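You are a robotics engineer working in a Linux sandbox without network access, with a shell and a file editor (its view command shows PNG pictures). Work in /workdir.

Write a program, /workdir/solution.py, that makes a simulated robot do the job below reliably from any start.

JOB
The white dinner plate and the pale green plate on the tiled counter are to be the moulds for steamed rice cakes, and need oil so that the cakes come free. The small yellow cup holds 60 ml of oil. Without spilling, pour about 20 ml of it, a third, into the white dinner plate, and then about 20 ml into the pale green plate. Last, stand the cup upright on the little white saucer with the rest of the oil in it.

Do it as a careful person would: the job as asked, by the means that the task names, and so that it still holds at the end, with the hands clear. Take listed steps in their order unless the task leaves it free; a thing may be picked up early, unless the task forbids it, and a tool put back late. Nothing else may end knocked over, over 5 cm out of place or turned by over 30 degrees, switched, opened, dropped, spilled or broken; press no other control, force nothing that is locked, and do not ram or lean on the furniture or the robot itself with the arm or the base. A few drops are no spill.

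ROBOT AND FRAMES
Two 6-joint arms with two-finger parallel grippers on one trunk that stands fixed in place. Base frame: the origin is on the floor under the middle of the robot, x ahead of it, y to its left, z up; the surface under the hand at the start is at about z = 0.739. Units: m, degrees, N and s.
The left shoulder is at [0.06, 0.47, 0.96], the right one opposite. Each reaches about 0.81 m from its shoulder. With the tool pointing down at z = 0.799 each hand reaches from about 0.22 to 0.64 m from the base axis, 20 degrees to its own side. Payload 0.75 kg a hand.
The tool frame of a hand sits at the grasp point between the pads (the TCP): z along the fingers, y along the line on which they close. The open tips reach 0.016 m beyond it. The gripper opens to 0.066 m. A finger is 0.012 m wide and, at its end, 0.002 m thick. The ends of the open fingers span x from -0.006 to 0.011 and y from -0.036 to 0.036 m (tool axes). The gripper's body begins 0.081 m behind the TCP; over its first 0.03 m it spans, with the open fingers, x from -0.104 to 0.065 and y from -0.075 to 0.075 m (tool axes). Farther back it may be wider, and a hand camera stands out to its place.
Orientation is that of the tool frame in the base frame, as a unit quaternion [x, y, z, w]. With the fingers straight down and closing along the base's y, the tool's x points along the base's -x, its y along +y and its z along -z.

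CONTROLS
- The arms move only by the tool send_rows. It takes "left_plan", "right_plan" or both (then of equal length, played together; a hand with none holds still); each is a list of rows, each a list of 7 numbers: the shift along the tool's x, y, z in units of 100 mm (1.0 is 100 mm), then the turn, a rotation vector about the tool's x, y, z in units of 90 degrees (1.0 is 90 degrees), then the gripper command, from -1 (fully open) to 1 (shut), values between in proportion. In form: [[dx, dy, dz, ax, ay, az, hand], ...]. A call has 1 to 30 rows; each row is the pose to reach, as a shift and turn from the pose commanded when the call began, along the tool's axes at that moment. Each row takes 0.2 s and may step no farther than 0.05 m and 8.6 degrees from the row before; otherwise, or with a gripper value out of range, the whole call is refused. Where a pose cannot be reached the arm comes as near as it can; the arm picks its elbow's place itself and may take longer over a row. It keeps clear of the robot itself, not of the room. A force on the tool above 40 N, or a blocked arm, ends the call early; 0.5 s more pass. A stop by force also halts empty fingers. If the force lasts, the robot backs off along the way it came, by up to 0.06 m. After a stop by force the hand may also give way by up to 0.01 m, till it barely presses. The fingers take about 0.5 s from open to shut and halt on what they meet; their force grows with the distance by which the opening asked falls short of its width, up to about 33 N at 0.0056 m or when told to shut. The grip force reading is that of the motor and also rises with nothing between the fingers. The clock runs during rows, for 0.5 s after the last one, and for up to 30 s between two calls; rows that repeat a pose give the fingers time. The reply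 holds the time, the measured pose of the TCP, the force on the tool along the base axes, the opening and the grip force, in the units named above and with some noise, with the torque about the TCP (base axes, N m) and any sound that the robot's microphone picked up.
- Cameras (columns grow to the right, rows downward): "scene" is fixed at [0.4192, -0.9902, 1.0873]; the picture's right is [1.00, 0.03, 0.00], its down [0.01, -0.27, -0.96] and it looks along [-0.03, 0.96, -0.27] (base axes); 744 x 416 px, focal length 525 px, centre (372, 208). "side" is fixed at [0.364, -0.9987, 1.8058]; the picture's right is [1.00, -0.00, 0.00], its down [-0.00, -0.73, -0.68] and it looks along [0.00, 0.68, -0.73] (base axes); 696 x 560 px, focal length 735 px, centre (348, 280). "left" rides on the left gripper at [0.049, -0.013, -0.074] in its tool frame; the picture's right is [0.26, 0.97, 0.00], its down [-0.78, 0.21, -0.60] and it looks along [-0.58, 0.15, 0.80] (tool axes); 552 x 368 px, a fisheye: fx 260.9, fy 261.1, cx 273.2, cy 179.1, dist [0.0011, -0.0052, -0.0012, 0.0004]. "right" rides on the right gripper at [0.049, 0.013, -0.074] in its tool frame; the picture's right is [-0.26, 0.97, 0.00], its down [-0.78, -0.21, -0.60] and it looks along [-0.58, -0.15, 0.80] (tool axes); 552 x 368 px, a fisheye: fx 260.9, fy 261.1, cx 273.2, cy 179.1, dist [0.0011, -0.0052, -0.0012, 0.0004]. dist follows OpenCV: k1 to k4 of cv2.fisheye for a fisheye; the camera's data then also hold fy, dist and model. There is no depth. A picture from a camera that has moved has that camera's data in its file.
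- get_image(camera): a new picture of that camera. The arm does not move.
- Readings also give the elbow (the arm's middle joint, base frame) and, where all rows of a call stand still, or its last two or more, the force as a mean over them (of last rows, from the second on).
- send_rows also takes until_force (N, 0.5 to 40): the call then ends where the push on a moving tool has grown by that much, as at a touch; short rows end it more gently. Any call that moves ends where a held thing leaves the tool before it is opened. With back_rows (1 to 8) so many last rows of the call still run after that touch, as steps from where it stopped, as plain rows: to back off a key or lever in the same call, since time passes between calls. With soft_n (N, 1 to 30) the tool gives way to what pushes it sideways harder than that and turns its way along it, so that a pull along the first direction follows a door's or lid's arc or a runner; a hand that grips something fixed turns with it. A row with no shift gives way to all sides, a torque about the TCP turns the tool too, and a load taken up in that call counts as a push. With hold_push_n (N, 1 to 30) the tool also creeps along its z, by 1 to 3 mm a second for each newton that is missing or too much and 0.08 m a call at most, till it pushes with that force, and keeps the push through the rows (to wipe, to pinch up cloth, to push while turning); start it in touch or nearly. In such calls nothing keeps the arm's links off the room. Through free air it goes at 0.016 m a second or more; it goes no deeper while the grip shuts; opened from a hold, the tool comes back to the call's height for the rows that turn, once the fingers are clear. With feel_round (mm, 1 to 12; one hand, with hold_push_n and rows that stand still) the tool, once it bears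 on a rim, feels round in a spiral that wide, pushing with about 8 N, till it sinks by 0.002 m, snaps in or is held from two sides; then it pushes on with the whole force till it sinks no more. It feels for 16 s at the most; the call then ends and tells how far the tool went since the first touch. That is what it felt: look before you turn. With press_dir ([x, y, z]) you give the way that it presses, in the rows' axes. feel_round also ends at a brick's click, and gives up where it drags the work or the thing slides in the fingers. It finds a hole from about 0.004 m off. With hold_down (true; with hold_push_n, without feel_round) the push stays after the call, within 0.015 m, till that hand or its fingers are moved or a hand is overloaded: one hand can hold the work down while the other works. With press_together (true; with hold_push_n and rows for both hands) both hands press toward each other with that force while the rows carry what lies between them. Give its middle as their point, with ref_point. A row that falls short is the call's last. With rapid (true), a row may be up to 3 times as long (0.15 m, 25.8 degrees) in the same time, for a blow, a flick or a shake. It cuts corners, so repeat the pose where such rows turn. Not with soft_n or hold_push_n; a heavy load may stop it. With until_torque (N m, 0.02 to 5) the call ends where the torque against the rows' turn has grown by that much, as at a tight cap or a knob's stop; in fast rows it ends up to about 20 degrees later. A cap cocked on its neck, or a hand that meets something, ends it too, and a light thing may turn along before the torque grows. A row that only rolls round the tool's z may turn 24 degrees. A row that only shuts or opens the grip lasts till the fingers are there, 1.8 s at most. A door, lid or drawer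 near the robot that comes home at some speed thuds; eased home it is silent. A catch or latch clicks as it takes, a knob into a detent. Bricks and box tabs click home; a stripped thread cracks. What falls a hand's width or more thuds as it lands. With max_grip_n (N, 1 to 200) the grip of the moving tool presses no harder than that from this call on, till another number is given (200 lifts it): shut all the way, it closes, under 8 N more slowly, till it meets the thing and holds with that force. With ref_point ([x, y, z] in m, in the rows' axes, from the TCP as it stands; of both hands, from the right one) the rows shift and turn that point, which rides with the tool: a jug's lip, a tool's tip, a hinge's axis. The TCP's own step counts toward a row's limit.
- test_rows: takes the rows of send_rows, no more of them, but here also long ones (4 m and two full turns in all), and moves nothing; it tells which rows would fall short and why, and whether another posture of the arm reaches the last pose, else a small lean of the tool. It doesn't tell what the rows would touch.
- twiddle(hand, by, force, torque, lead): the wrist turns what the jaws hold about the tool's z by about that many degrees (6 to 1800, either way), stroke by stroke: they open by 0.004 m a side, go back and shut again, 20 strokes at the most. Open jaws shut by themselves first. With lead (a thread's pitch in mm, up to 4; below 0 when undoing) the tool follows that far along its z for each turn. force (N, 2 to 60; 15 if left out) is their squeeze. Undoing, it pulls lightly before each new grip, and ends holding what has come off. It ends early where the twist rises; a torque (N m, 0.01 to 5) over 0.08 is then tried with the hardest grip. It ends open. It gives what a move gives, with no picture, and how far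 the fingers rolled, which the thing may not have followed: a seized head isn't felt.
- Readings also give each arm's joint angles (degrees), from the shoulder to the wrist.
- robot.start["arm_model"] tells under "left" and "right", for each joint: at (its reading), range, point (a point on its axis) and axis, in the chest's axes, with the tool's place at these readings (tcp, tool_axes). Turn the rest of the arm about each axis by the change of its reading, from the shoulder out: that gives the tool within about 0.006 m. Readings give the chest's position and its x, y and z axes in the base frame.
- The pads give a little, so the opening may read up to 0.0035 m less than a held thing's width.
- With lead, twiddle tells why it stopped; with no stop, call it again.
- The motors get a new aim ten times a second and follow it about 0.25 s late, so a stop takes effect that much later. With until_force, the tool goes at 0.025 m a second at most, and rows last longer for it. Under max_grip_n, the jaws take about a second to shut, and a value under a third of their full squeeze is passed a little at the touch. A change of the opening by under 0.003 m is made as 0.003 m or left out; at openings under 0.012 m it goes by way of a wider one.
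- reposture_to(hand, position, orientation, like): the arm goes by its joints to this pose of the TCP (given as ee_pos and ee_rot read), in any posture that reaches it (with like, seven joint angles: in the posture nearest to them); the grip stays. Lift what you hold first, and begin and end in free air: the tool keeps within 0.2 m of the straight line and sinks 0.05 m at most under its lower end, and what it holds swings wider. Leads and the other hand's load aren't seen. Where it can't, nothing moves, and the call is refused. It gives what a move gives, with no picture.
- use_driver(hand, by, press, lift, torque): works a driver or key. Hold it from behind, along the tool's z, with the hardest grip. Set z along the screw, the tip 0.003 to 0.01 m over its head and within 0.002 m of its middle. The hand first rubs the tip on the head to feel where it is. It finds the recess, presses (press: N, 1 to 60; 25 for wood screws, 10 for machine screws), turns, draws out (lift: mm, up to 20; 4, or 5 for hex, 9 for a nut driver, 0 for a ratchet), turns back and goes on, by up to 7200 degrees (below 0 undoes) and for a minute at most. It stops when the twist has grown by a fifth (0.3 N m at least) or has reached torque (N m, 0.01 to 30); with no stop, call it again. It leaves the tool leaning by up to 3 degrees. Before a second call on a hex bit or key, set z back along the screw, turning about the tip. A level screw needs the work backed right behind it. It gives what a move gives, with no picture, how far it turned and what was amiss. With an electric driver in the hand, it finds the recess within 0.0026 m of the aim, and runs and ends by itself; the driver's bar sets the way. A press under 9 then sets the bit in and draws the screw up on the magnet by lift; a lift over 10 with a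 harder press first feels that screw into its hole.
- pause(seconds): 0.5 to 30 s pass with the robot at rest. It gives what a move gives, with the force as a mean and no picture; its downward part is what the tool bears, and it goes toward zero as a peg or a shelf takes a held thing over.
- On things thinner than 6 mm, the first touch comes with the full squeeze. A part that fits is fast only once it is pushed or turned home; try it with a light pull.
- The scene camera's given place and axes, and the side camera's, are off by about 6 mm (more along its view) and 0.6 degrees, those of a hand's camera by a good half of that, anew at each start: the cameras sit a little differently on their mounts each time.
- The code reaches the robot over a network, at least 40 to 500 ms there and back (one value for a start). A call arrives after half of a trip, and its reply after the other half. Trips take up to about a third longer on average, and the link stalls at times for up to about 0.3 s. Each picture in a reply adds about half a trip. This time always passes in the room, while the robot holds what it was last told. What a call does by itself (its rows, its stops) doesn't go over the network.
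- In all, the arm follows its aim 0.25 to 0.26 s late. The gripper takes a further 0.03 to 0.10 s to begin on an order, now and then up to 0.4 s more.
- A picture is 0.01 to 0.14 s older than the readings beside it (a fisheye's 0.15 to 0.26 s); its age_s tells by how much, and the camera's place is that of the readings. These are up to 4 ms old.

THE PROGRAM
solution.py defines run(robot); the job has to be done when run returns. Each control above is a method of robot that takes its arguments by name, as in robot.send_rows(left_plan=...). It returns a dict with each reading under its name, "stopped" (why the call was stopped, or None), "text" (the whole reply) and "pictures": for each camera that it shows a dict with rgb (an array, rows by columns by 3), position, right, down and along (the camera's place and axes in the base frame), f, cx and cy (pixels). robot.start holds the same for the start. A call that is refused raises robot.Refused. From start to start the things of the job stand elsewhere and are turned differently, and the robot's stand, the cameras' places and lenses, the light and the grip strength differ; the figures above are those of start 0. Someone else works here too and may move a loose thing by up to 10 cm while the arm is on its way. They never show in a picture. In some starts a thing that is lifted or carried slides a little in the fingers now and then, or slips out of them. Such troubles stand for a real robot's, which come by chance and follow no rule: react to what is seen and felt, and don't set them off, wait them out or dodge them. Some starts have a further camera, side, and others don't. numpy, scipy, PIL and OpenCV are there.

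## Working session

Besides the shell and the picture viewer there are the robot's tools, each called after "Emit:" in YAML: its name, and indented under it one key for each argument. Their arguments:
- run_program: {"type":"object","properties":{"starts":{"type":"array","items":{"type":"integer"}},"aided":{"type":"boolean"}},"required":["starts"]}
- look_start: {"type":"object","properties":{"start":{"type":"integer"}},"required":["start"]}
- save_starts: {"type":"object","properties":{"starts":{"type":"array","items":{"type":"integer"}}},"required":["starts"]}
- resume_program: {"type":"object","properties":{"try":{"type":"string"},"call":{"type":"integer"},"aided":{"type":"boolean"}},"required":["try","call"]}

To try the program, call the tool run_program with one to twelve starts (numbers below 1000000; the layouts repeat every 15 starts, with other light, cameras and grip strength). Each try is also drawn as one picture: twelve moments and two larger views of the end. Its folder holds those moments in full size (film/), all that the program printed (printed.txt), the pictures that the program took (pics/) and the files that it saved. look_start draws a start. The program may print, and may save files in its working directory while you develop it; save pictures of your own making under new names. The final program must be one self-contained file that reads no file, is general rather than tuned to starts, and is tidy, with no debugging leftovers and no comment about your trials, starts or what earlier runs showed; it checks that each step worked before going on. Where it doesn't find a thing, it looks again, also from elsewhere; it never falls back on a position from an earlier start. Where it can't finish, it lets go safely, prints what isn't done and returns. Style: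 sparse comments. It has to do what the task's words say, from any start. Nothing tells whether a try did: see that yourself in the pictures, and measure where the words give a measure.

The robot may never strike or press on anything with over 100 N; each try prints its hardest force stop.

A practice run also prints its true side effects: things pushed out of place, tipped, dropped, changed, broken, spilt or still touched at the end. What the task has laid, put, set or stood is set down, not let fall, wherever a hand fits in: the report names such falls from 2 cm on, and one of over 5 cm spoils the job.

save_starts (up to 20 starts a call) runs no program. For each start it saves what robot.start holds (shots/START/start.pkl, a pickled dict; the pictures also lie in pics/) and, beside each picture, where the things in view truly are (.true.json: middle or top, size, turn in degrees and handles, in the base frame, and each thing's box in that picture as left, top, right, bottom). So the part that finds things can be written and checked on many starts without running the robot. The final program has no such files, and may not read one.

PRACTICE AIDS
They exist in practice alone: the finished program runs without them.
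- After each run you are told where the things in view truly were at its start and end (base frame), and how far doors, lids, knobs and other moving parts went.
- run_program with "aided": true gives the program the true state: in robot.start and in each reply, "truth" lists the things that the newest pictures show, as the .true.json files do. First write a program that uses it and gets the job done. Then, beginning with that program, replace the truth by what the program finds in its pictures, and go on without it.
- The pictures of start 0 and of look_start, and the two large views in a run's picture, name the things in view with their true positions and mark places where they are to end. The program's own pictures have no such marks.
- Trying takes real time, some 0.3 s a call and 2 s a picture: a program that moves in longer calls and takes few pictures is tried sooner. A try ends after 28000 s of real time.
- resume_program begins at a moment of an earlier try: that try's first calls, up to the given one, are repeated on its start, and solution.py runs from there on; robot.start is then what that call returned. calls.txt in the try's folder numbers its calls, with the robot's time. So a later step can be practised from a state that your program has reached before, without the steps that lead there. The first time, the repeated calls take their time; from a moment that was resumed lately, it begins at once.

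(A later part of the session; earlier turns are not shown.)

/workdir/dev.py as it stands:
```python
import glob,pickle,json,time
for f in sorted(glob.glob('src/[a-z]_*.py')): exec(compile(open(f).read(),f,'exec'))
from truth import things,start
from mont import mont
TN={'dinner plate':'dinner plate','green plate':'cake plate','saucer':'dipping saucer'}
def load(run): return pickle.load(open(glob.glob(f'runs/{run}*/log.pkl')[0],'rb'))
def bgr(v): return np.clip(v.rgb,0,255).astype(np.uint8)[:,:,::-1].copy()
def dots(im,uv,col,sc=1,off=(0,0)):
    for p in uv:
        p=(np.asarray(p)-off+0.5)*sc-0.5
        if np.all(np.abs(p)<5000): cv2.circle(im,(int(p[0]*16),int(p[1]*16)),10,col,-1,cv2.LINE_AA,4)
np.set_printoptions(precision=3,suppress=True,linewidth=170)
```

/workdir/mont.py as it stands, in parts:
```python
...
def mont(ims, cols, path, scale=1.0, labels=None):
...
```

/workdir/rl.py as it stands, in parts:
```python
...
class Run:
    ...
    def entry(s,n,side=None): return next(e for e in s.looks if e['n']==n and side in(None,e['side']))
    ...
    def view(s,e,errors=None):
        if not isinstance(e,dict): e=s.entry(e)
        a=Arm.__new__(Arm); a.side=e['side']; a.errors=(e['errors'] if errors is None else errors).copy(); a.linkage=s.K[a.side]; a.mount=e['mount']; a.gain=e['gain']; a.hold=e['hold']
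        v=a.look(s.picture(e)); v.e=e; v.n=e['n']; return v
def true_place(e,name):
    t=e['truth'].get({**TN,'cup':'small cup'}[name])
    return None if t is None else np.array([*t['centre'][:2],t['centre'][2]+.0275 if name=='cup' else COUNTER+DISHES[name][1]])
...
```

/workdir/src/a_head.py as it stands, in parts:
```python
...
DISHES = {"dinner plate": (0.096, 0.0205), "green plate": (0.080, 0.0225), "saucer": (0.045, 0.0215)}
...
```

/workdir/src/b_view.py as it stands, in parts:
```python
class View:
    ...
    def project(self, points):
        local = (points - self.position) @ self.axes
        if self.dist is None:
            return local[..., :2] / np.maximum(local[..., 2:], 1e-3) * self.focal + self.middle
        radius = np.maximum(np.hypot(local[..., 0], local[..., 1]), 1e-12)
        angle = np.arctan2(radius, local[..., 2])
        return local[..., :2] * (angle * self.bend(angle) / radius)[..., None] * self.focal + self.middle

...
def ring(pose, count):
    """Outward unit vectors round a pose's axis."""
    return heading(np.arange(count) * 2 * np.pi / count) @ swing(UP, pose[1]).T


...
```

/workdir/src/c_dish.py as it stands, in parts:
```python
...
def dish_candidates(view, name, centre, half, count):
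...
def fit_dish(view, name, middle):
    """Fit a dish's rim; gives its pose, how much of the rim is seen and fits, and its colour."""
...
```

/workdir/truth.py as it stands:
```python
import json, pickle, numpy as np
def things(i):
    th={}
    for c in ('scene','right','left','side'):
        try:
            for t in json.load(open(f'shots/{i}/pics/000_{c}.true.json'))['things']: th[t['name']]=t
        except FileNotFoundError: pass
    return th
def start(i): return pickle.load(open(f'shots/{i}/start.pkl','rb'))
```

View /workdir/start0/pics/000_side.png

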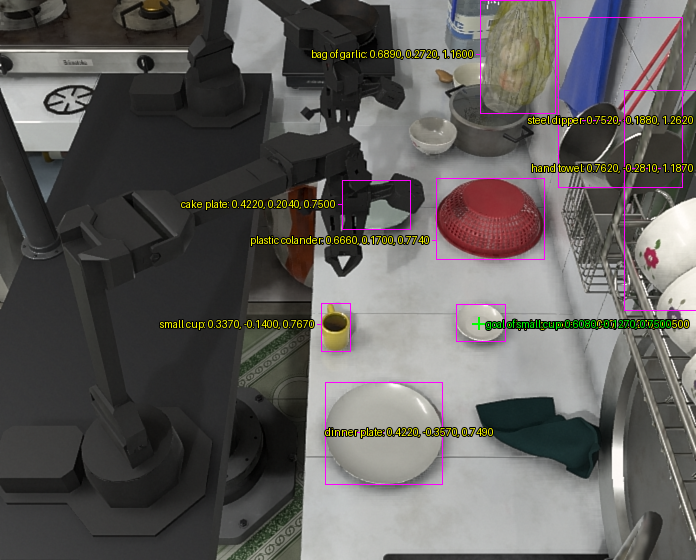

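View /workdir/start0/pics/000_scene.png

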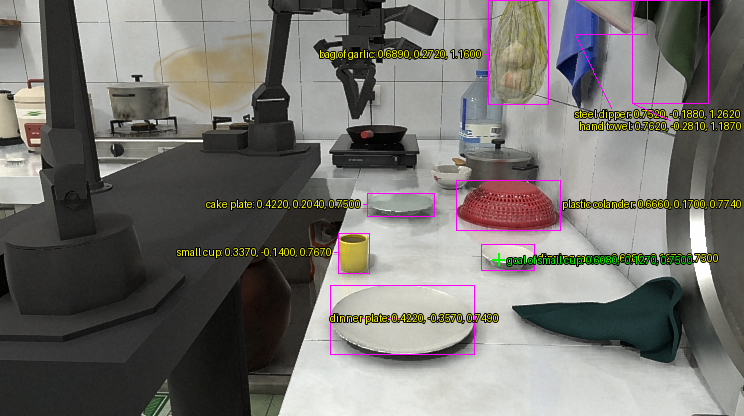

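```bash
cd /workdir; python3 rl.py 007 "list(range(1,25))" 4 0.7; head -150 runs/007_start1/trace.txt | cut -c1-220
```

```text
  0    0.0 pic 0 right overview ([0.367, -0.011, 0.767], 139.0, 0)
  0    0.0     tips True [-1.5 -2.9 3.3]
  0    0.0     put dinner plate [432.0 -205.0 751.0]
  0    0.0     dinner plate seen [432.0 -205.0 751.0] [437.0 -203.0 758.0] raw err [-10.0 13.0 -8.0] err [-5.0 15.0 -1.0] map [-5.0 16.0] doubt 0.014 dq [0.0 0.5 -0.5 -0.4 0.1 0.0]
  0    0.0     put saucer [488.0 10.0 789.0]
  0    0.0     saucer seen [488.0 10.0 789.0] [483.0 -3.0 778.0] raw err [-19.0 8.0 28.0] err [-24.0 -5.0 18.0] map [-15.0 5.0] doubt 0.062 dq [0.0 0.4 -0.1 -1.3 1.6 -0.0]
  0    0.0     cup seen [370.0 -3.0 746.0] REJECTED raw err [3.0 8.0 -49.0] err [3.0 8.0 -49.0] map [-367.0 11.0] doubt 0.027 dq [0.0 0.4 -0.1 -1.3 1.6 -0.0]
  0    0.0     cup False handle False
  0    0.0 pic 0 left overview ([0.367, -0.011, 0.767], 139.0, 0)
  0    0.0     tips True [-0.4 -0.1 3.9]
  0    0.0     dinner plate seen [436.0 -237.0 751.0] [436.0 -233.0 749.0] raw err [-6.0 -19.0 -8.0] err [-6.0 -15.0 -11.0] map [-10.0 -2.0] doubt 0.082 dq [0.1 0.0 0.1 0.2 0.3 0.0]
  0    0.0     put green plate [428.0 240.0 758.0]
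  0    0.0     green plate seen [428.0 240.0 758.0] [429.0 242.0 761.0] raw err [5.0 -5.0 -4.0] err [6.0 -3.0 -1.0] map [6.0 -4.0] doubt 0.012 dq [0.0 0.2 -0.1 0.5 0.5 0.1]
  0    0.0     saucer seen [507.0 -8.0 757.0] [505.0 -7.0 758.0] raw err [0.0 -10.0 -3.0] err [-2.0 -9.0 -3.0] map [-5.0 -7.0] doubt 0.069 dq [0.2 0.4 -0.1 -0.4 1.0 -0.6]
  0    0.0     cup False handle False
  1    4.5 !! send_rows {"right joints allow a turn about the tool's z of": [220.0, -120.0]}
  1    4.5   move right n=11 to [300.0 -380.0 982.0] err [-0.2 2.2 3.7] [0.8 -0.8 -0.1] q [13.0 104.0 120.0 14.0 61.0 -47.0] lead [-0.3 0.6 0.4 -0.3 0.3 -0.2] w 0.0659
  2    7.3 !! send_rows {"left joints allow a turn about the tool's z of": [120.0, -220.0]}
  2    7.3   move left n=11 to [300.0 380.0 982.0] err [0.4 0.1 3.6] [-0.9 -0.6 0.2] q [-12.0 104.0 120.0 -12.0 62.0 48.0] lead [-0.5 0.7 0.4 0.6 -0.0 -0.6] w 0.0659
  3    7.3 !! get_image {'taken': ''}
  3    7.3 pic 1 right overview ([0.367, -0.011, 0.767], 139.0, 0)
  3    7.3     saucer seen [500.0 3.0 769.0] [509.0 -6.0 762.0] raw err [-7.0 1.0 8.0] err [2.0 -8.0 2.0] map [3.0 -9.0] doubt 0.012 dq [-0.3 0.2 0.2 -3.4 0.6 2.2]
  3    7.3     cup False handle False
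  4    7.3 !! get_image {'taken': ''}
  4    7.3 pic 2 left overview ([0.367, -0.011, 0.767], 139.0, 0)
  4    7.3     green plate seen [427.0 245.0 763.0] [423.0 244.0 762.0] raw err [4.0 0.0 1.0] err [-0.0 -1.0 1.0] map [-0.0 -2.0] doubt 0.012 dq [0.4 0.4 -0.1 -0.4 1.1 -0.9]
  4    7.3     saucer seen [506.0 -5.0 762.0] [506.0 -4.0 761.0] raw err [-1.0 -7.0 2.0] err [-1.0 -6.0 1.0] map [-1.0 -6.0] doubt 0.012 dq [0.3 0.5 -0.1 -0.2 1.0 -1.0]
  4    7.3     cup False handle False
  4    7.3 SEARCH {'cup'}
  5    9.5 !! send_rows {"right joints allow a turn about the tool's z of": [220.0, -120.0]}
  5    9.5   move right n=2 to [300.0 -380.0 982.0] err [-1.6 -0.1 -0.5] [0.2 -0.1 0.3] q [13.0 104.0 120.0 15.0 63.0 -49.0] lead [-0.1 -0.8 -0.7 -0.4 0.3 0.3] w 0.0659
  6    9.5 !! get_image {'taken': ''}
  6    9.5 pic 3 right overview ([0.367, -0.011, 0.767], 139.0, 0)
  6    9.5     cup False handle False
  7   10.9 !! send_rows {"left joints allow a turn about the tool's z of": [120.0, -220.0]}
  7   10.9   move left n=2 to [300.0 380.0 982.0] err [-1.3 1.0 0.6] [-0.3 -0.2 -0.0] q [-13.0 104.0 120.0 -11.0 62.0 48.0] lead [-0.6 -0.9 0.1 0.7 -0.1 -0.8] w 0.0659
  8   10.9 !! get_image {'taken': ''}
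  8   10.9 pic 4 left overview ([0.367, -0.011, 0.767], 139.0, 0)
  8   10.9     cup False handle False
  9   14.5 !! send_rows {"right joints allow a turn about the tool's z of": [120.0, -220.0]}
  9   14.5   move right n=10 to [380.0 -140.0 982.0] err [-0.3 -0.2 -0.7] [-0.2 -0.2 0.0] q [51.0 64.0 76.0 -9.0 68.0 53.0] lead [0.0 -0.8 -0.8 0.0 0.4 -0.0] w 0.0659
 10   14.5 !! get_image {'taken': ''}
 10   14.5 pic 5 right overview ([0.367, -0.011, 0.767], 139.0, 0)
 10   14.5     cup False handle False
 11   18.1 !! send_rows {"right joints allow a turn about the tool's z of": [220.0, -120.0]}
 11   18.1   move right n=10 to [300.0 -380.0 982.0] err [-1.2 -1.5 2.5] [0.3 -0.2 -0.2] q [12.0 104.0 119.0 15.0 63.0 -49.0] lead [0.4 0.3 0.3 -0.6 -0.0 0.5] w 0.0659
 12   21.4 !! send_rows {"left joints allow a turn about the tool's z of": [230.0, -120.0]}
 12   21.4   move left n=10 to [380.0 140.0 982.0] err [-1.6 -0.7 -2.7] [0.5 -0.2 -0.1] q [-52.0 64.0 77.0 13.0 68.0 -54.0] lead [-0.0 -0.7 -0.6 -0.0 0.1 -0.1] w 0.0659
 13   21.4 !! get_image {'taken': ''}
 13   21.4 pic 6 left overview ([0.367, -0.011, 0.767], 139.0, 0)
 13   21.4     cup False handle False
 14   25.0 !! send_rows {"left joints allow a turn about the tool's z of": [120.0, -220.0]}
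 14   25.0   move left n=10 to [300.0 380.0 982.0] err [-1.1 -1.3 1.3] [-0.3 -0.4 0.0] q [-13.0 104.0 120.0 -11.0 62.0 47.0] lead [-0.0 0.4 0.2 0.3 0.3 -0.0] w 0.0659
 15   27.2 !! send_rows {"right joints allow a turn about the tool's z of": [240.0, -110.0]}
 15   27.2   move right n=8 to [450.0 -280.0 982.0] err [1.4 0.1 1.4] [0.6 0.1 -0.8] q [24.0 65.0 75.0 8.0 76.0 -64.0] lead [0.3 -0.7 -0.5 -0.6 -0.0 0.0] w 0.0659
 16   27.2 !! get_image {'taken': ''}
 16   27.2 pic 7 right overview ([0.367, -0.011, 0.767], 139.0, 0)
 16   27.2     put cup [378.0 3.0 771.0]
 16   27.2     cup seen [378.0 3.0 771.0] [375.0 4.0 776.0] raw err [11.0 14.0 -23.0] err [8.0 15.0 -19.0] map [12.0 -5.0] doubt 0.034 dq [-0.2 0.5 0.4 -2.7 1.0 2.2]
 16   27.2     cup True handle 141
 16   27.2 PLAN grasp dinner plate right lean 4 facing 141 handle 141
 17   32.1 !! send_rows {"right joints allow a turn about the tool's z of": [80.0, -270.0]}
 17   32.1   move right n=19 to [373.0 -11.0 876.0] err [1.4 -0.1 -0.1] [-0.3 -0.6 0.5] q [57.0 31.0 40.0 -2.0 81.0 94.0] lead [0.1 -0.6 -0.4 0.1 0.0 0.3] w 0.0659
 18   32.1 !! get_image {'taken': ''}
 18   32.1 pic 8 right pick_up ([0.367, -0.011, 0.767], 139.0, 0)
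 18   32.1     cup seen [382.0 -32.0 801.0] [386.0 -28.0 796.0] raw err [15.0 -21.0 6.0] err [19.0 -17.0 1.0] map [19.0 -16.0] doubt 0.018 dq [0.0 -0.2 -0.0 -3.4 -0.0 1.6]
 18   32.1     up [0.9 -1.6] True dq [0.1 -0.3 -0.1 -3.6 0.1 1.7]
 18   32.1     cup True handle 141
 19   33.8 !! send_rows {"right joints allow a turn about the tool's z of": [80.0, -270.0]}
 19   33.8   move right n=4 to [383.0 -26.0 828.0] err [-0.3 2.9 0.5] [-0.2 -0.6 0.5] q [56.0 30.0 47.0 -1.0 73.0 94.0] lead [-0.1 -0.3 1.1 0.4 -0.7 0.0] w 0.0659
 20   33.8 !! get_image {'taken': ''}
 20   33.8 pic 9 right pick_up ([0.367, -0.011, 0.767], 139.0, 0)
 20   33.8     cup seen [385.0 -29.0 794.0] [385.0 -29.0 794.0] raw err [18.0 -18.0 -0.0] err [18.0 -18.0 -0.0] map [18.0 -18.0] doubt 0.015 dq [0.1 -0.4 -0.2 -3.6 0.2 1.7]
 20   33.8     up [0.6 -1.2] True dq [0.2 -0.4 -0.3 -3.7 0.3 1.8]
 20   33.8     cup True handle 141
 20   33.8 CLOSE ON [385.0 -29.0 794.0]
 21   36.1 !! send_rows {"right joints allow a turn about the tool's z of": [80.0, -270.0]}
 21   36.1   move right n=7 to [385.0 -29.0 776.0] err [-0.2 1.4 2.0] [-0.0 -0.3 0.3] q [55.0 27.0 50.0 -1.0 66.0 94.0] lead [-0.3 -0.4 1.0 0.5 -0.8 -0.0] w 0.0659
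 22   36.1 !! get_image {'taken': ''}
 22   36.1 pic 10 right close_on ([0.367, -0.011, 0.767], 139.0, 0)
 22   36.1     in hand ('[-2.4 0.1 -18.4]', '[-4.8 0.0]') guess [-2.3 -0.9 -15.9] [-4.3 0.2]
 23   38.8 !! send_rows {"right joints allow a turn about the tool's z of": [80.0, -270.0]}
 24   40.0 !! send_rows {"right joints allow a turn about the tool's z of": [80.0, -270.0]}
 25   42.2 !! send_rows {"right joints allow a turn about the tool's z of": [80.0, -270.0]}
 25   42.2   move right n=8 to [384.0 -29.0 818.0] err [-1.1 -3.8 -15.0] [-1.5 0.7 -0.4] q [55.0 29.0 49.0 -1.0 72.0 94.0] lead [-0.1 2.3 -0.1 0.5 -0.2 -0.4] w 0.048
 26   42.2 !! get_image {'taken': ''}
 26   42.2 pic 11 right watch ([0.365, -0.015, 0.796], 138.0, 2)
 26   42.2     in hand ('[-2.0 0.1 -24.1]', '[-5.2 -0.2]') guess [-2.4 0.0 -18.4] [-4.0 -0.2]
 27   47.9 !! send_rows {"right joints allow a turn about the tool's z of": [260.0, -80.0]}
 27   47.9   move right n=24 to [450.0 -236.0 810.0] err [-1.9 0.0 -5.0] [0.1 0.7 -0.2] q [29.0 47.0 83.0 10.0 53.0 -87.0] lead [-0.2 1.6 -0.3 -0.0 0.0 -0.2] w 0.048
 28   47.9 !! get_image {'taken': ''}
 28   47.9 pic 12 right watch ([0.449, -0.243, 0.8], -73.0, 1)
 28   47.9     in hand ('[-1.8 0.2 -24.4]', '[-5.8 0.3]') guess [-2.0 0.1 -24.1] [-5.2 -0.2]
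 28   47.9     dinner plate seen [449.0 -225.0 757.0] [449.0 -225.0 758.0] raw err [7.0 -7.0 -2.0] err [7.0 -7.0 -2.0] map [6.0 -7.0] doubt 0.120 dq [0.3 -0.3 -0.2 -3.8 0.4 1.9]
 29   47.9 !! get_image {'taken': ''}
 29   47.9 pic 13 right watch ([0.449, -0.243, 0.8], -73.0, 1)
 29   47.9     in hand ('[-1.9 0.3 -24.3]', '[-5.7 0.4]') guess [-1.9 0.1 -24.2] [-5.4 0.0]
 29   47.9     level ('4.7', '60.3 ml', 94)
 29   47.9     up [1.0 1.5] True dq [0.3 -0.3 -0.2 -3.7 0.1 1.7]
 30   47.9 !! get_image {'taken': ''}
 30   47.9 pic 14 right watch ([0.45, -0.242, 0.8], -73.0, 1)
 30   47.9     in hand ('[-1.9 0.2 -24.2]', '[-5.7 0.3]') guess [-1.9 0.2 -24.2] [-5.5 0.2]
 30   47.9     level ('4.7', '60.3 ml', 94)
 30   47.9     up [0.7 1.3] True dq [0.3 -0.2 -0.1 -3.7 -0.1 1.6]
 30   47.9 TIP right facing -70 tilt 40.7 oil 60.3 err 0.0
 31   53.8 !! send_rows {"right joints allow a turn about the tool's z of": [220.0, -120.0]}
 31   53.8   move right n=20 to [457.0 -245.0 807.0] err [0.2 -0.0 0.6] [0.3 -0.1 -0.0] q [42.0 37.0 73.0 -30.0 73.0 -53.0] lead [0.3 -0.7 -0.5 -0.5 0.3 0.3] w 0.048
 33   60.0 !! send_rows {"right joints allow a turn about the tool's z of": [260.0, -80.0]}
 33   60.0   move right n=10 to [454.0 -236.0 810.0] err [-2.0 -0.6 -4.2] [-0.1 0.4 0.1] q [28.0 46.0 82.0 11.0 54.0 -88.0] lead [-0.2 1.7 0.6 -0.1 -0.5 0.0] w 0.048
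 35   61.6 !! get_image {'taken': ''}
 35   61.6 pic 15 right watch ([0.453, -0.245, 0.8], -72.0, 2)
 35   61.6     in hand ('[-1.9 0.2 -24.2]', '[-5.5 0.3]') guess [-1.9 0.2 -24.2] [-5.6 0.2]
 35   61.6     level ('16.2', '44.2 ml', 67)
 35   61.6     up [0.1 0.1] True dq [0.3 -0.2 -0.1 -3.7 -0.1 1.6]
 36   61.6 !! get_image {'taken': ''}
 36   61.6 pic 16 right watch ([0.453, -0.245, 0.8], -72.0, 2)
 36   61.6     in hand ('[-1.9 0.3 -24.2]', '[-5.6 0.4]') guess [-1.9 0.2 -24.2] [-5.6 0.3]
 36   61.6     level ('16.2', '44.2 ml', 67)
 36   61.6     up [-0.0 0.1] True dq [0.3 -0.2 -0.1 -3.7 -0.1 1.6]
 37   63.6 !! send_rows {"right joints allow a turn about the tool's z of": [260.0, -80.0]}
 37   63.6   move right n=2 to [454.0 -236.0 810.0] err [-0.7 -0.8 -0.9] [0.1 0.1 0.1] q [28.0 47.0 82.0 11.0 54.0 -88.0] lead [0.0 1.6 -0.7 -0.7 0.4 0.6] w 0.048
 38   63.6 !! get_image {'taken': ''}
 38   63.6 pic 17 right watch ([0.455, -0.245, 0.803], -72.0, 2)
 38   63.6     in hand ('[-2.0 0.2 -24.1]', '[-5.4 0.3]') guess [-1.9 0.2 -24.2] [-5.6 0.3]
 38   63.6     dinner plate seen [451.0 -224.0 758.0] [450.0 -224.0 758.0] raw err [9.0 -6.0 -1.0] err [8.0 -6.0 -1.0] map [8.0 -6.0] doubt 0.114 dq [0.3 -0.2 -0.1 -3.7 -0.0 1.6]
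 38   63.6 TIP right facing -70 tilt 44.8 oil 44.2 err 2.2
 39   67.9 !! send_rows {"right joints allow a turn about the tool's z of": [220.0, -120.0]}
 39   67.9   move right n=17 to [458.0 -245.0 807.0] err [1.0 1.3 0.3] [0.0 -0.5 0.0] q [44.0 35.0 71.0 -33.0 76.0 -51.0] lead [0.1 -0.5 -0.4 -0.4 0.4 0.1] w 0.048
 41   74.3 !! send_rows {"right joints allow a turn about the tool's z of": [260.0, -80.0]}
 41   74.3   move right n=11 to [454.0 -236.0 810.0] err [-0.3 0.2 -0.5] [-0.2 -0.0 -0.0] q [28.0 47.0 82.0 10.0 55.0 -87.0] lead [-0.3 1.7 0.7 0.1 -0.5 -0.3] w 0.048
 43   75.9 !! get_image {'taken': ''}
 43   75.9 pic 18 right watch ([0.455, -0.244, 0.804], -73.0, 2)
 43   75.9     in hand ('[-2.4 0.2 -23.6]', '[-4.8 0.4]') guess [-1.9 0.2 -24.2] [-5.5 0.3]
 43   75.9     level ('19.2', '40.1 ml', 55)
 43   75.9     up [0.0 0.7] True dq [0.3 -0.2 -0.1 -3.6 -0.1 1.5]
 44   75.9 !! get_image {'taken': ''}
 44   75.9 pic 19 right watch ([0.455, -0.244, 0.804], -73.0, 2)
 44   75.9     in hand None guess [-2.1 0.2 -23.9] [-5.2 0.4]
 44   75.9     level ('19.3', '40.0 ml', 56)
 44   75.9     up [0.0 0.3] True dq [0.3 -0.2 -0.1 -3.6 -0.1 1.5]
 44   75.9 POURED {'dinner plate': np.float64(20.252953934261733), 'green plate': 0.0} 40.063716317543104
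 45   75.9 !! get_image {'taken': ''}
 45   75.9 pic 20 left overview ([0.455, -0.245, 0.804], -73.0, 2)
 45   75.9     dinner plate seen [420.0 -173.0 784.0] [428.0 -171.0 784.0] raw err [-22.0 45.0 24.0] err [-14.0 47.0 25.0] map [8.0 -6.0] doubt 0.085 dq [0.5 0.6 0.1 -0.1 0.6 -2.2]
 45   75.9     green plate seen [428.0 249.0 762.0] [426.0 249.0 762.0] raw err [5.0 4.0 1.0] err [3.0 4.0 1.0] map [2.0 2.0] doubt 0.012 dq [0.5 0.6 0.2 -0.2 0.7 -2.1]
 45   75.9     saucer seen [516.0 2.0 763.0] [515.0 2.0 762.0] raw err [9.0 -0.0 2.0] err [8.0 -0.0 1.0] map [5.0 -2.0] doubt 0.012 dq [0.5 0.6 0.2 -0.2 0.9 -2.2]
 45   75.9 PLAN spot green plate [360.0 15.0 794.0] -100 front 200.0
 46   81.6 !! send_rows {"right joints allow a turn about the tool's z of": [200.0, -150.0]}
 46   81.6   move right n=17 to [360.0 15.0 812.0] err [2.4 -2.6 -1.5] [-0.8 -0.2 0.3] q [57.0 28.0 46.0 5.0 68.0 -25.0] lead [0.3 -0.1 0.1 0.2 -0.3 0.5] w 0.048
 47   81.6 !! get_image {'taken': ''}
```

View /workdir/v/m.png

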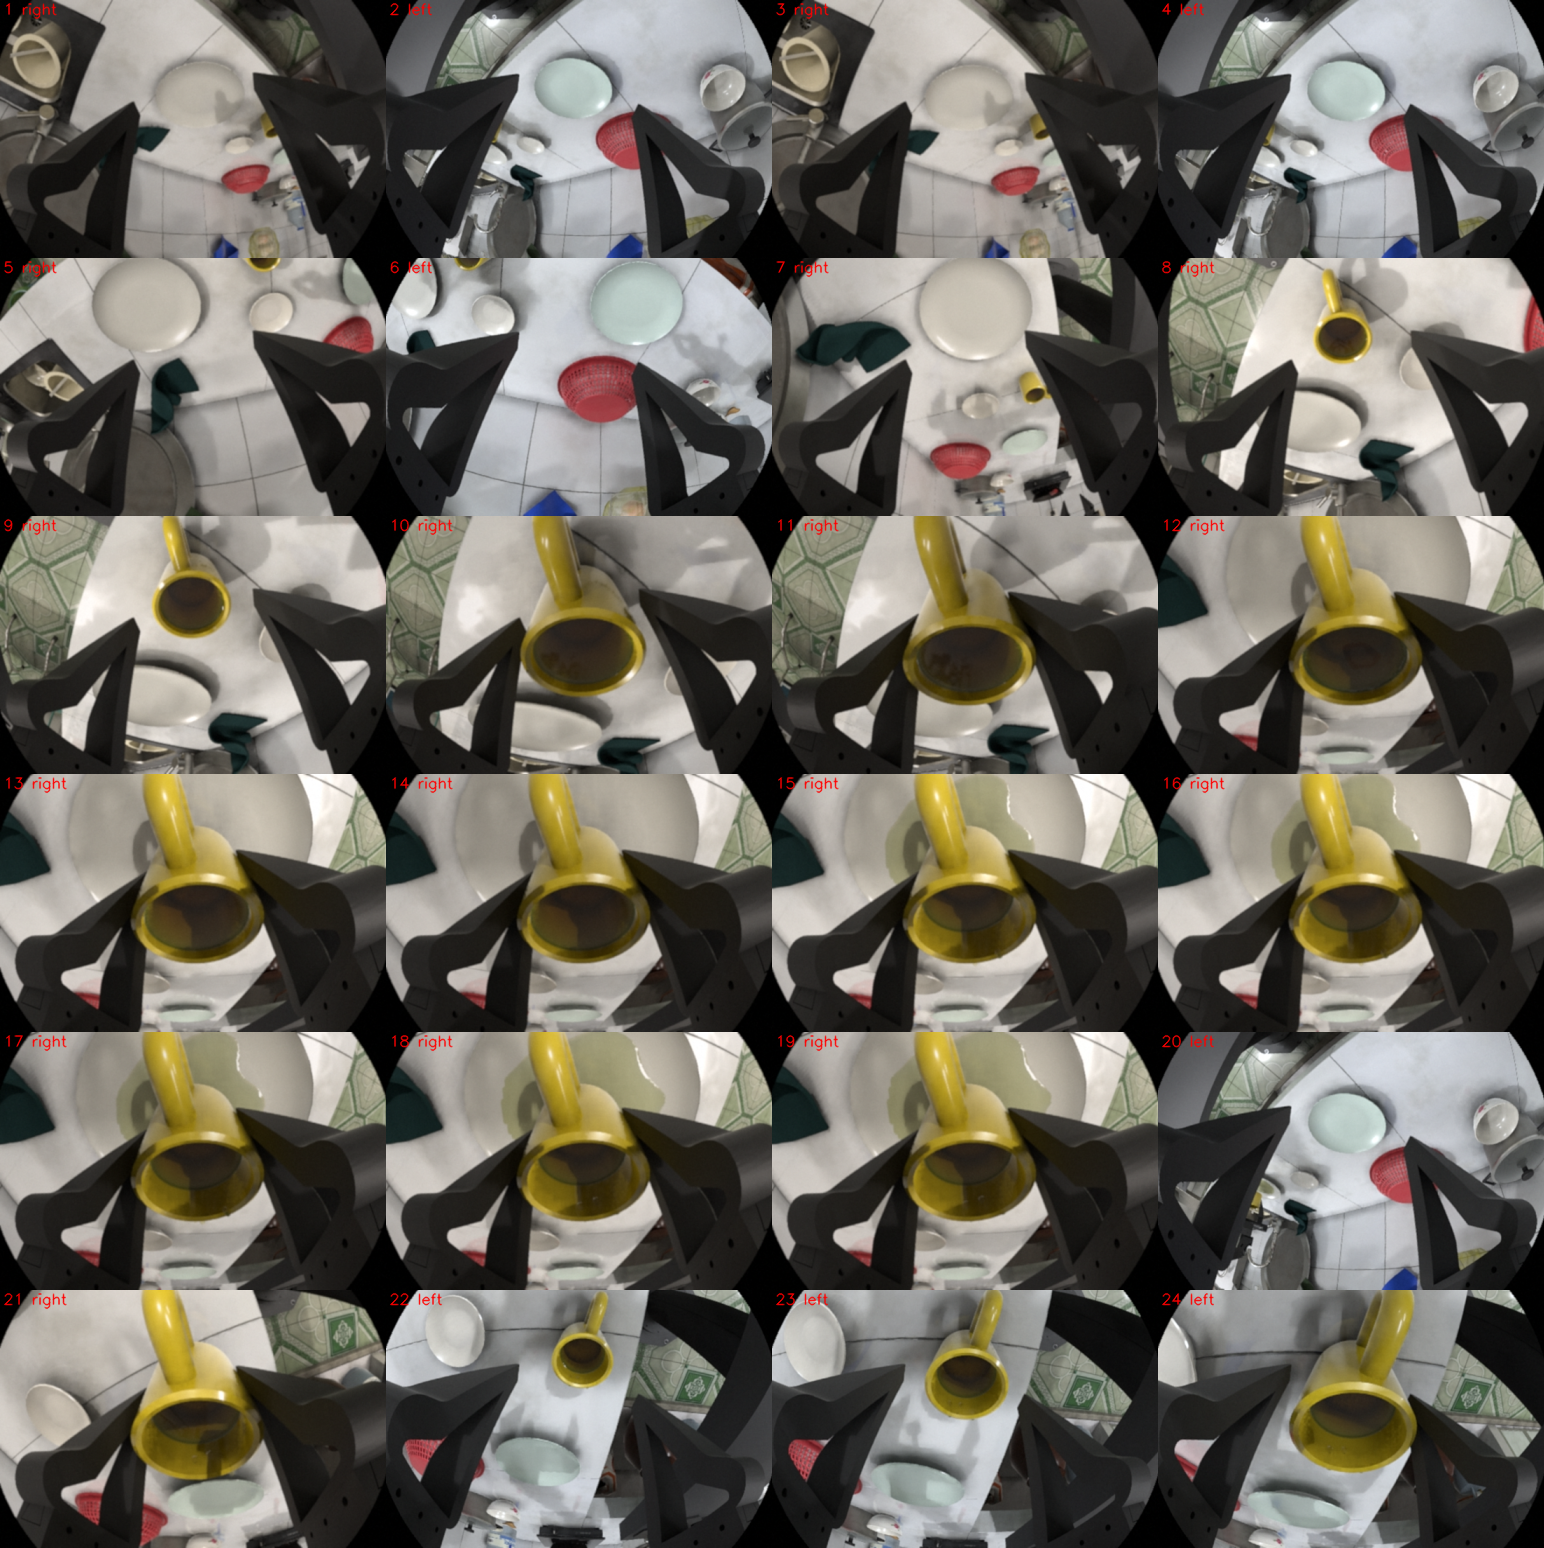

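```bash
cd /workdir; cat t12.py mont.py; python3 - <<'E'
from dev import *
ims=[];
for i in range(15):
    s=start(i); p=s['pictures']['scene']; ims.append(np.ascontiguousarray(p['rgb'][:,:,::-1])); print(i,np.round(p['position'],2),np.round(p['along'],2),round(p['f']),list(s['pictures']))
mont(ims,3,'v/m.png',0.7,[str(i) for i in range(15)])
E
```

```text
from rl import *
r=Run('007')
for e in r.looks[:9]:
    v=r.view(e); t=true_place(e,'cup')
    print(e['n'],e['side'],'front',round(counter_front(v),3),end=' ')
    for m in cup_candidates(v,np.array([.5,0,.794]),(.24,.5),2):
        c=fit_cup(v,(m,UP)); print(np.round((m-t)*1e3),np.round((c['middle']-t)*1e3),f"s{c['seen']:.2f} f{c['fits']:.2f} a{angle_between(c['axis'],UP)/DEG:.0f} sc{c['score']:.0f}",end=' | ')
    print()
for n,name in [(1,'dinner plate'),(12,'dinner plate'),(17,'dinner plate'),(20,'dinner plate'),(26,'green plate'),(30,'green plate'),(34,'green plate')]:
    e=r.entry(n); v=r.view(e); t=true_place(e,name); print(n,name,np.round((e['places'][name]-t)*1e3))
    for m in dish_candidates(v,name,e['places'][name],(.025,.025),3):
        d=fit_dish(v,name,m); print('   ',np.round((m-t)*1e3),d and (np.round((d['middle']-t)*1e3),{k:round(float(x),2) for k,x in d.items() if k not in('middle','axis')}))
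for e in r.log:
    if e['kind']=='call' and e['call'] in (21,22,23,24,25,60,61,62,63,64) and e['name']!='get_image':
        h='right' if e['call']<40 else 'left'; print(e['call'],e['reply']['t'],e['reply'][h+'_ee_pos'],e['reply'][h+'_joint angles'],e['reply'][h+'_grip_width'],e['reply'][h+'_grasp_force'],e['reply'][h+'_ft_force'],round(e['real'],1))
for nm in ('get_image','send_rows','pause'):
    C=[e for e in r.log if e['kind']=='call' and e['name']==nm]; print(nm,len(C),sum(e['real'] for e in C))
print([ (e['call'],len(list(e['kw'].values())[0]) if e['name']=='send_rows' else e['kw'],round(e['real'])) for e in r.log if e['kind']=='call' and e['name']!='get_image' and 17<=e['call']<=54])
import cv2, numpy as np
def mont(ims, cols, path, scale=1.0, labels=None):
    ims=[cv2.resize(i,None,fx=scale,fy=scale,interpolation=cv2.INTER_AREA if scale<1 else cv2.INTER_CUBIC) if scale!=1 else i.copy() for i in ims]
    ims=[cv2.cvtColor(i,cv2.COLOR_GRAY2BGR) if i.ndim==2 else i for i in ims]
    h=max(i.shape[0] for i in ims); w=max(i.shape[1] for i in ims)
    rows=(len(ims)+cols-1)//cols
    out=np.zeros((rows*h,cols*w,3),np.uint8)
    for k,i in enumerate(ims):
        r,c=divmod(k,cols)
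        out[r*h:r*h+i.shape[0],c*w:c*w+i.shape[1]]=i
        if labels is not None: cv2.putText(out,str(labels[k]),(c*w+3,r*h+14),cv2.FONT_HERSHEY_SIMPLEX,0.5,(0,0,255),1,cv2.LINE_AA)
    cv2.imwrite(path,out)
0 [ 0.42 -0.99  1.09] [-0.03  0.96 -0.27] 525 ['scene', 'right', 'left', 'side']
1 [0.36 1.15 1.39] [-0.02 -0.91 -0.42] 572 ['scene', 'right', 'left', 'side']
2 [0.47 0.87 1.11] [-0.14 -0.94 -0.3 ] 541 ['scene', 'right', 'left', 'side']
3 [0.48 0.8  1.1 ] [-0.14 -0.95 -0.28] 536 ['scene', 'right', 'left', 'side']
4 [0.59 0.84 1.09] [-0.31 -0.91 -0.26] 559 ['scene', 'right', 'left', 'side']
5 [ 0.39 -0.78  1.1 ] [-0.1   0.95 -0.29] 518 ['scene', 'right', 'left', 'side']
6 [0.71 0.83 1.12] [-0.36 -0.89 -0.28] 572 ['scene', 'right', 'left', 'side']
7 [ 0.16 -0.79  1.25] [ 0.3   0.86 -0.41] 534 ['scene', 'right', 'left', 'side']
8 [ 0.63 -0.85  1.18] [-0.3   0.86 -0.42] 500 ['scene', 'right', 'left', 'side']
9 [0.08 0.86 1.26] [ 0.3  -0.83 -0.47] 460 ['scene', 'right', 'left', 'side']
10 [0.35 1.19 1.15] [ 0.02 -0.97 -0.24] 572 ['scene', 'right', 'left', 'side']
11 [ 0.42 -0.86  1.12] [-0.03  0.95 -0.32] 511 ['scene', 'right', 'left', 'side']
12 [ 0.44 -0.84  1.21] [-0.11  0.89 -0.44] 504 ['scene', 'right', 'left', 'side']
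13 [ 0.33 -0.81  1.05] [ 0.1   0.98 -0.19] 561 ['scene', 'right', 'left', 'side']
14 [0.64 1.13 1.28] [-0.24 -0.91 -0.33] 572 ['scene', 'right', 'left', 'side']
```

View /workdir/v/m.png

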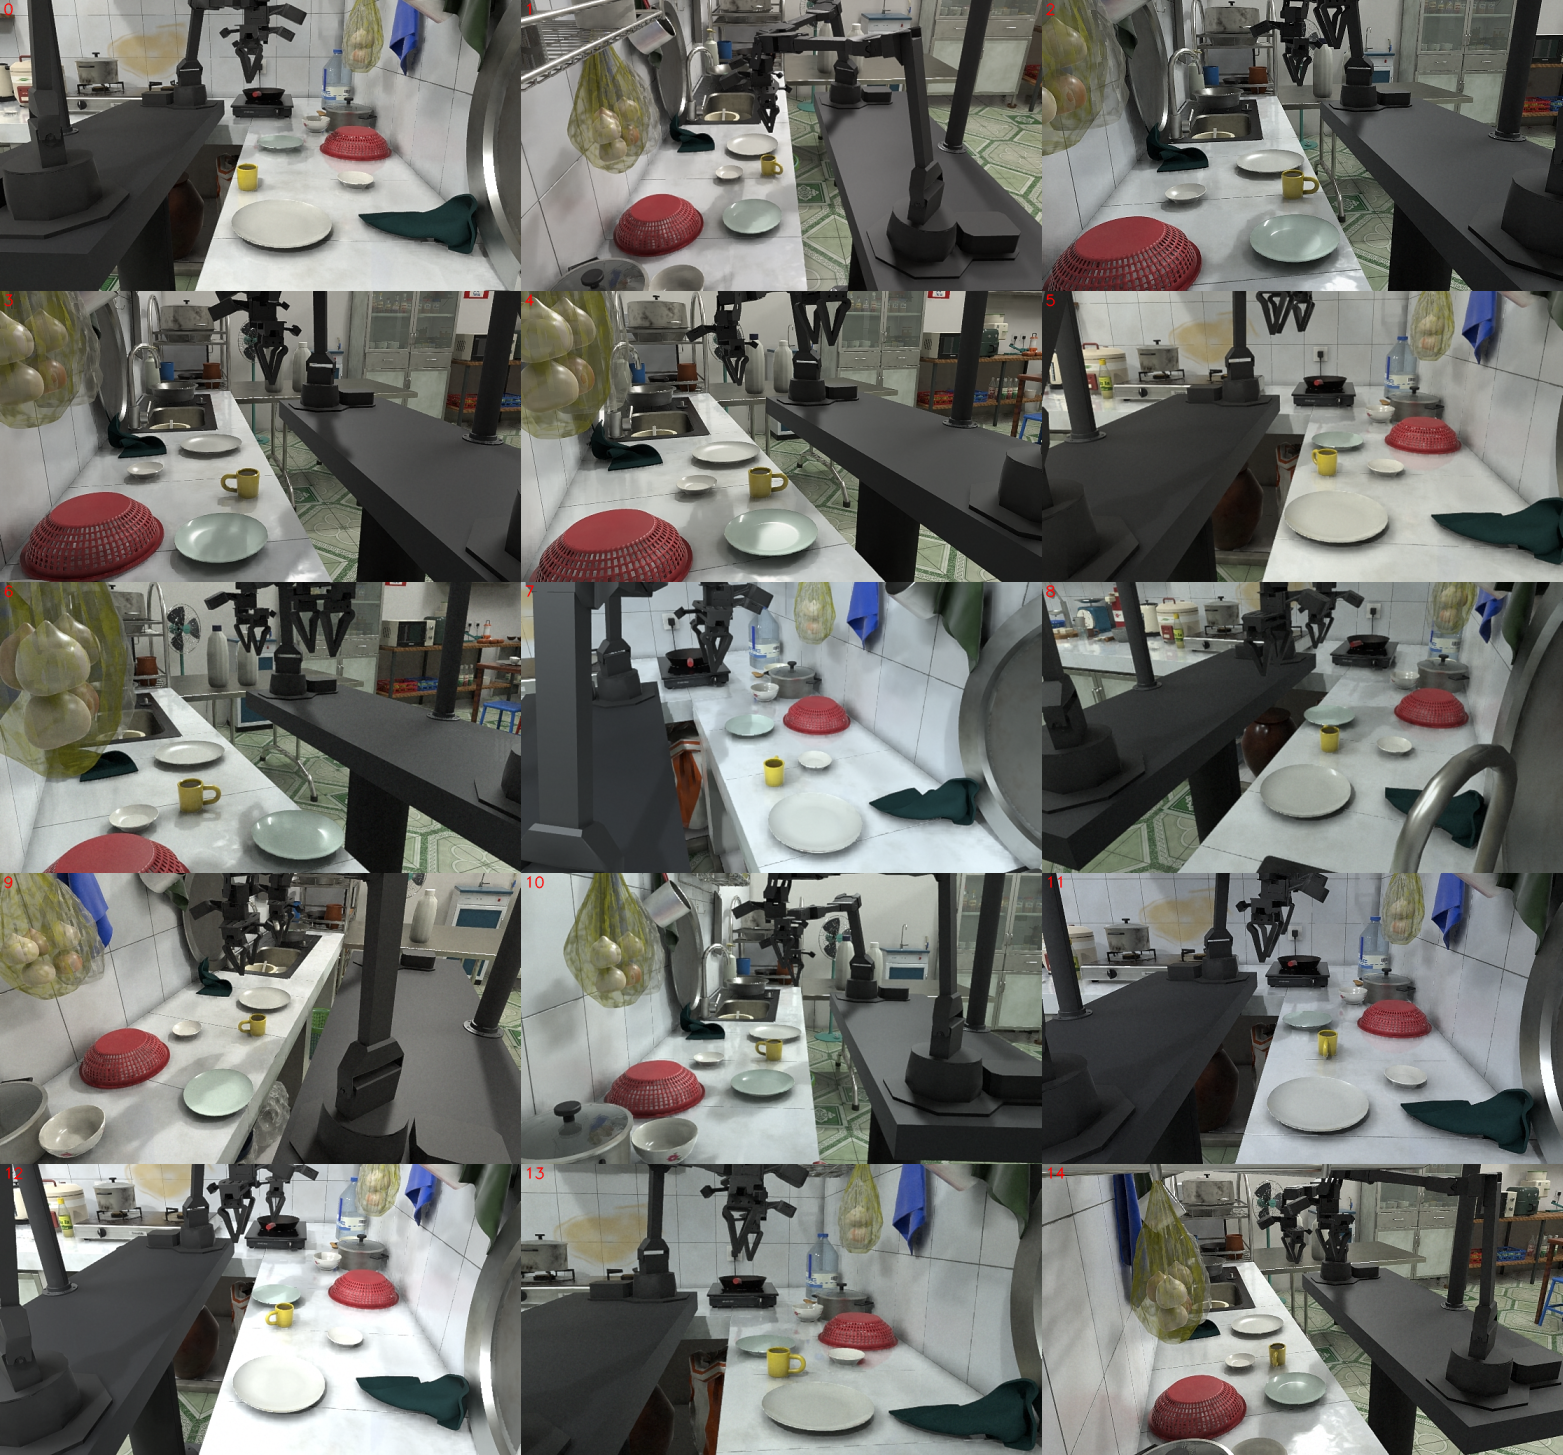

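```bash
cd /workdir; cat > t15.py <<'E'
from rl import *
r=Run('007')
ims=[];labs=[]
for n,name in [(1,'dinner plate'),(5,'dinner plate'),(12,'dinner plate'),(17,'dinner plate'),(26,'green plate'),(30,'green plate')]:
    e=r.entry(n); v=r.view(e); t=true_place(e,name); print(n,name,np.round((e['places'][name]-t)*1e3))
    im=cv2.resize(bgr(v),None,fx=1.5,fy=1.5,interpolation=cv2.INTER_CUBIC)
    for m,col in zip(dish_candidates(v,name,e['places'][name],(.025,.025),3),[(0,0,255),(255,0,0),(0,160,0)]):
        d=fit_dish(v,name,m); print('   ',np.round((m-t)*1e3),d and (np.round((d['middle']-t)*1e3),{k:round(float(x),2) for k,x in d.items() if k not in('middle','axis')}))
        if col==(0,0,255): dots(im,v.project(d['middle']+DISHES[name][0]*ring((d['middle'],d['axis']),60)),col,1.5)
    ims.append(im); labs.append(n)
mont(ims,2,'v/m.png',1,labs)
E
python3 t15.py
```

```text
1 dinner plate [-6. -8.  0.]
    [-18. -18.  18.] (array([-16., -15.,  17.]), {'seen': 1.0, 'fits': 0.54, 'green': -0.01, 'warm': 0.03, 'bright': 0.87})
5 dinner plate [-1. -7.  0.]
    [  2. -13.  -7.] (array([ 1., -9., -3.]), {'seen': 0.89, 'fits': 0.97, 'green': -0.01, 'warm': 0.03, 'bright': 0.92})
12 dinner plate [ 3. -5.  0.]
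    [  9. -10.  -3.] (array([ 7., -7., -2.]), {'seen': 0.32, 'fits': 0.68, 'green': -0.01, 'warm': 0.04, 'bright': 0.8})
17 dinner plate [ 7. -6.  0.]
    [10. -7.  1.] (array([ 9., -6., -1.]), {'seen': 0.33, 'fits': 0.69, 'green': -0.01, 'warm': 0.05, 'bright': 0.76})
    [-19.  16. -16.] (array([-19.,  15., -21.]), {'seen': 0.33, 'fits': 0.38, 'green': -0.01, 'warm': 0.17, 'bright': 0.69})
26 green plate [2. 1. 0.]
    [ 9. 11.  3.] (array([ 2., 10.,  7.]), {'seen': 0.35, 'fits': 0.6, 'green': 0.05, 'warm': 0.07, 'bright': 0.16})
30 green plate [-4.  2.  0.]
    [ 0. -0. -6.] (array([ 1.,  2., -2.]), {'seen': 0.36, 'fits': 0.95, 'green': 0.05, 'warm': 0.06, 'bright': 0.18})
```

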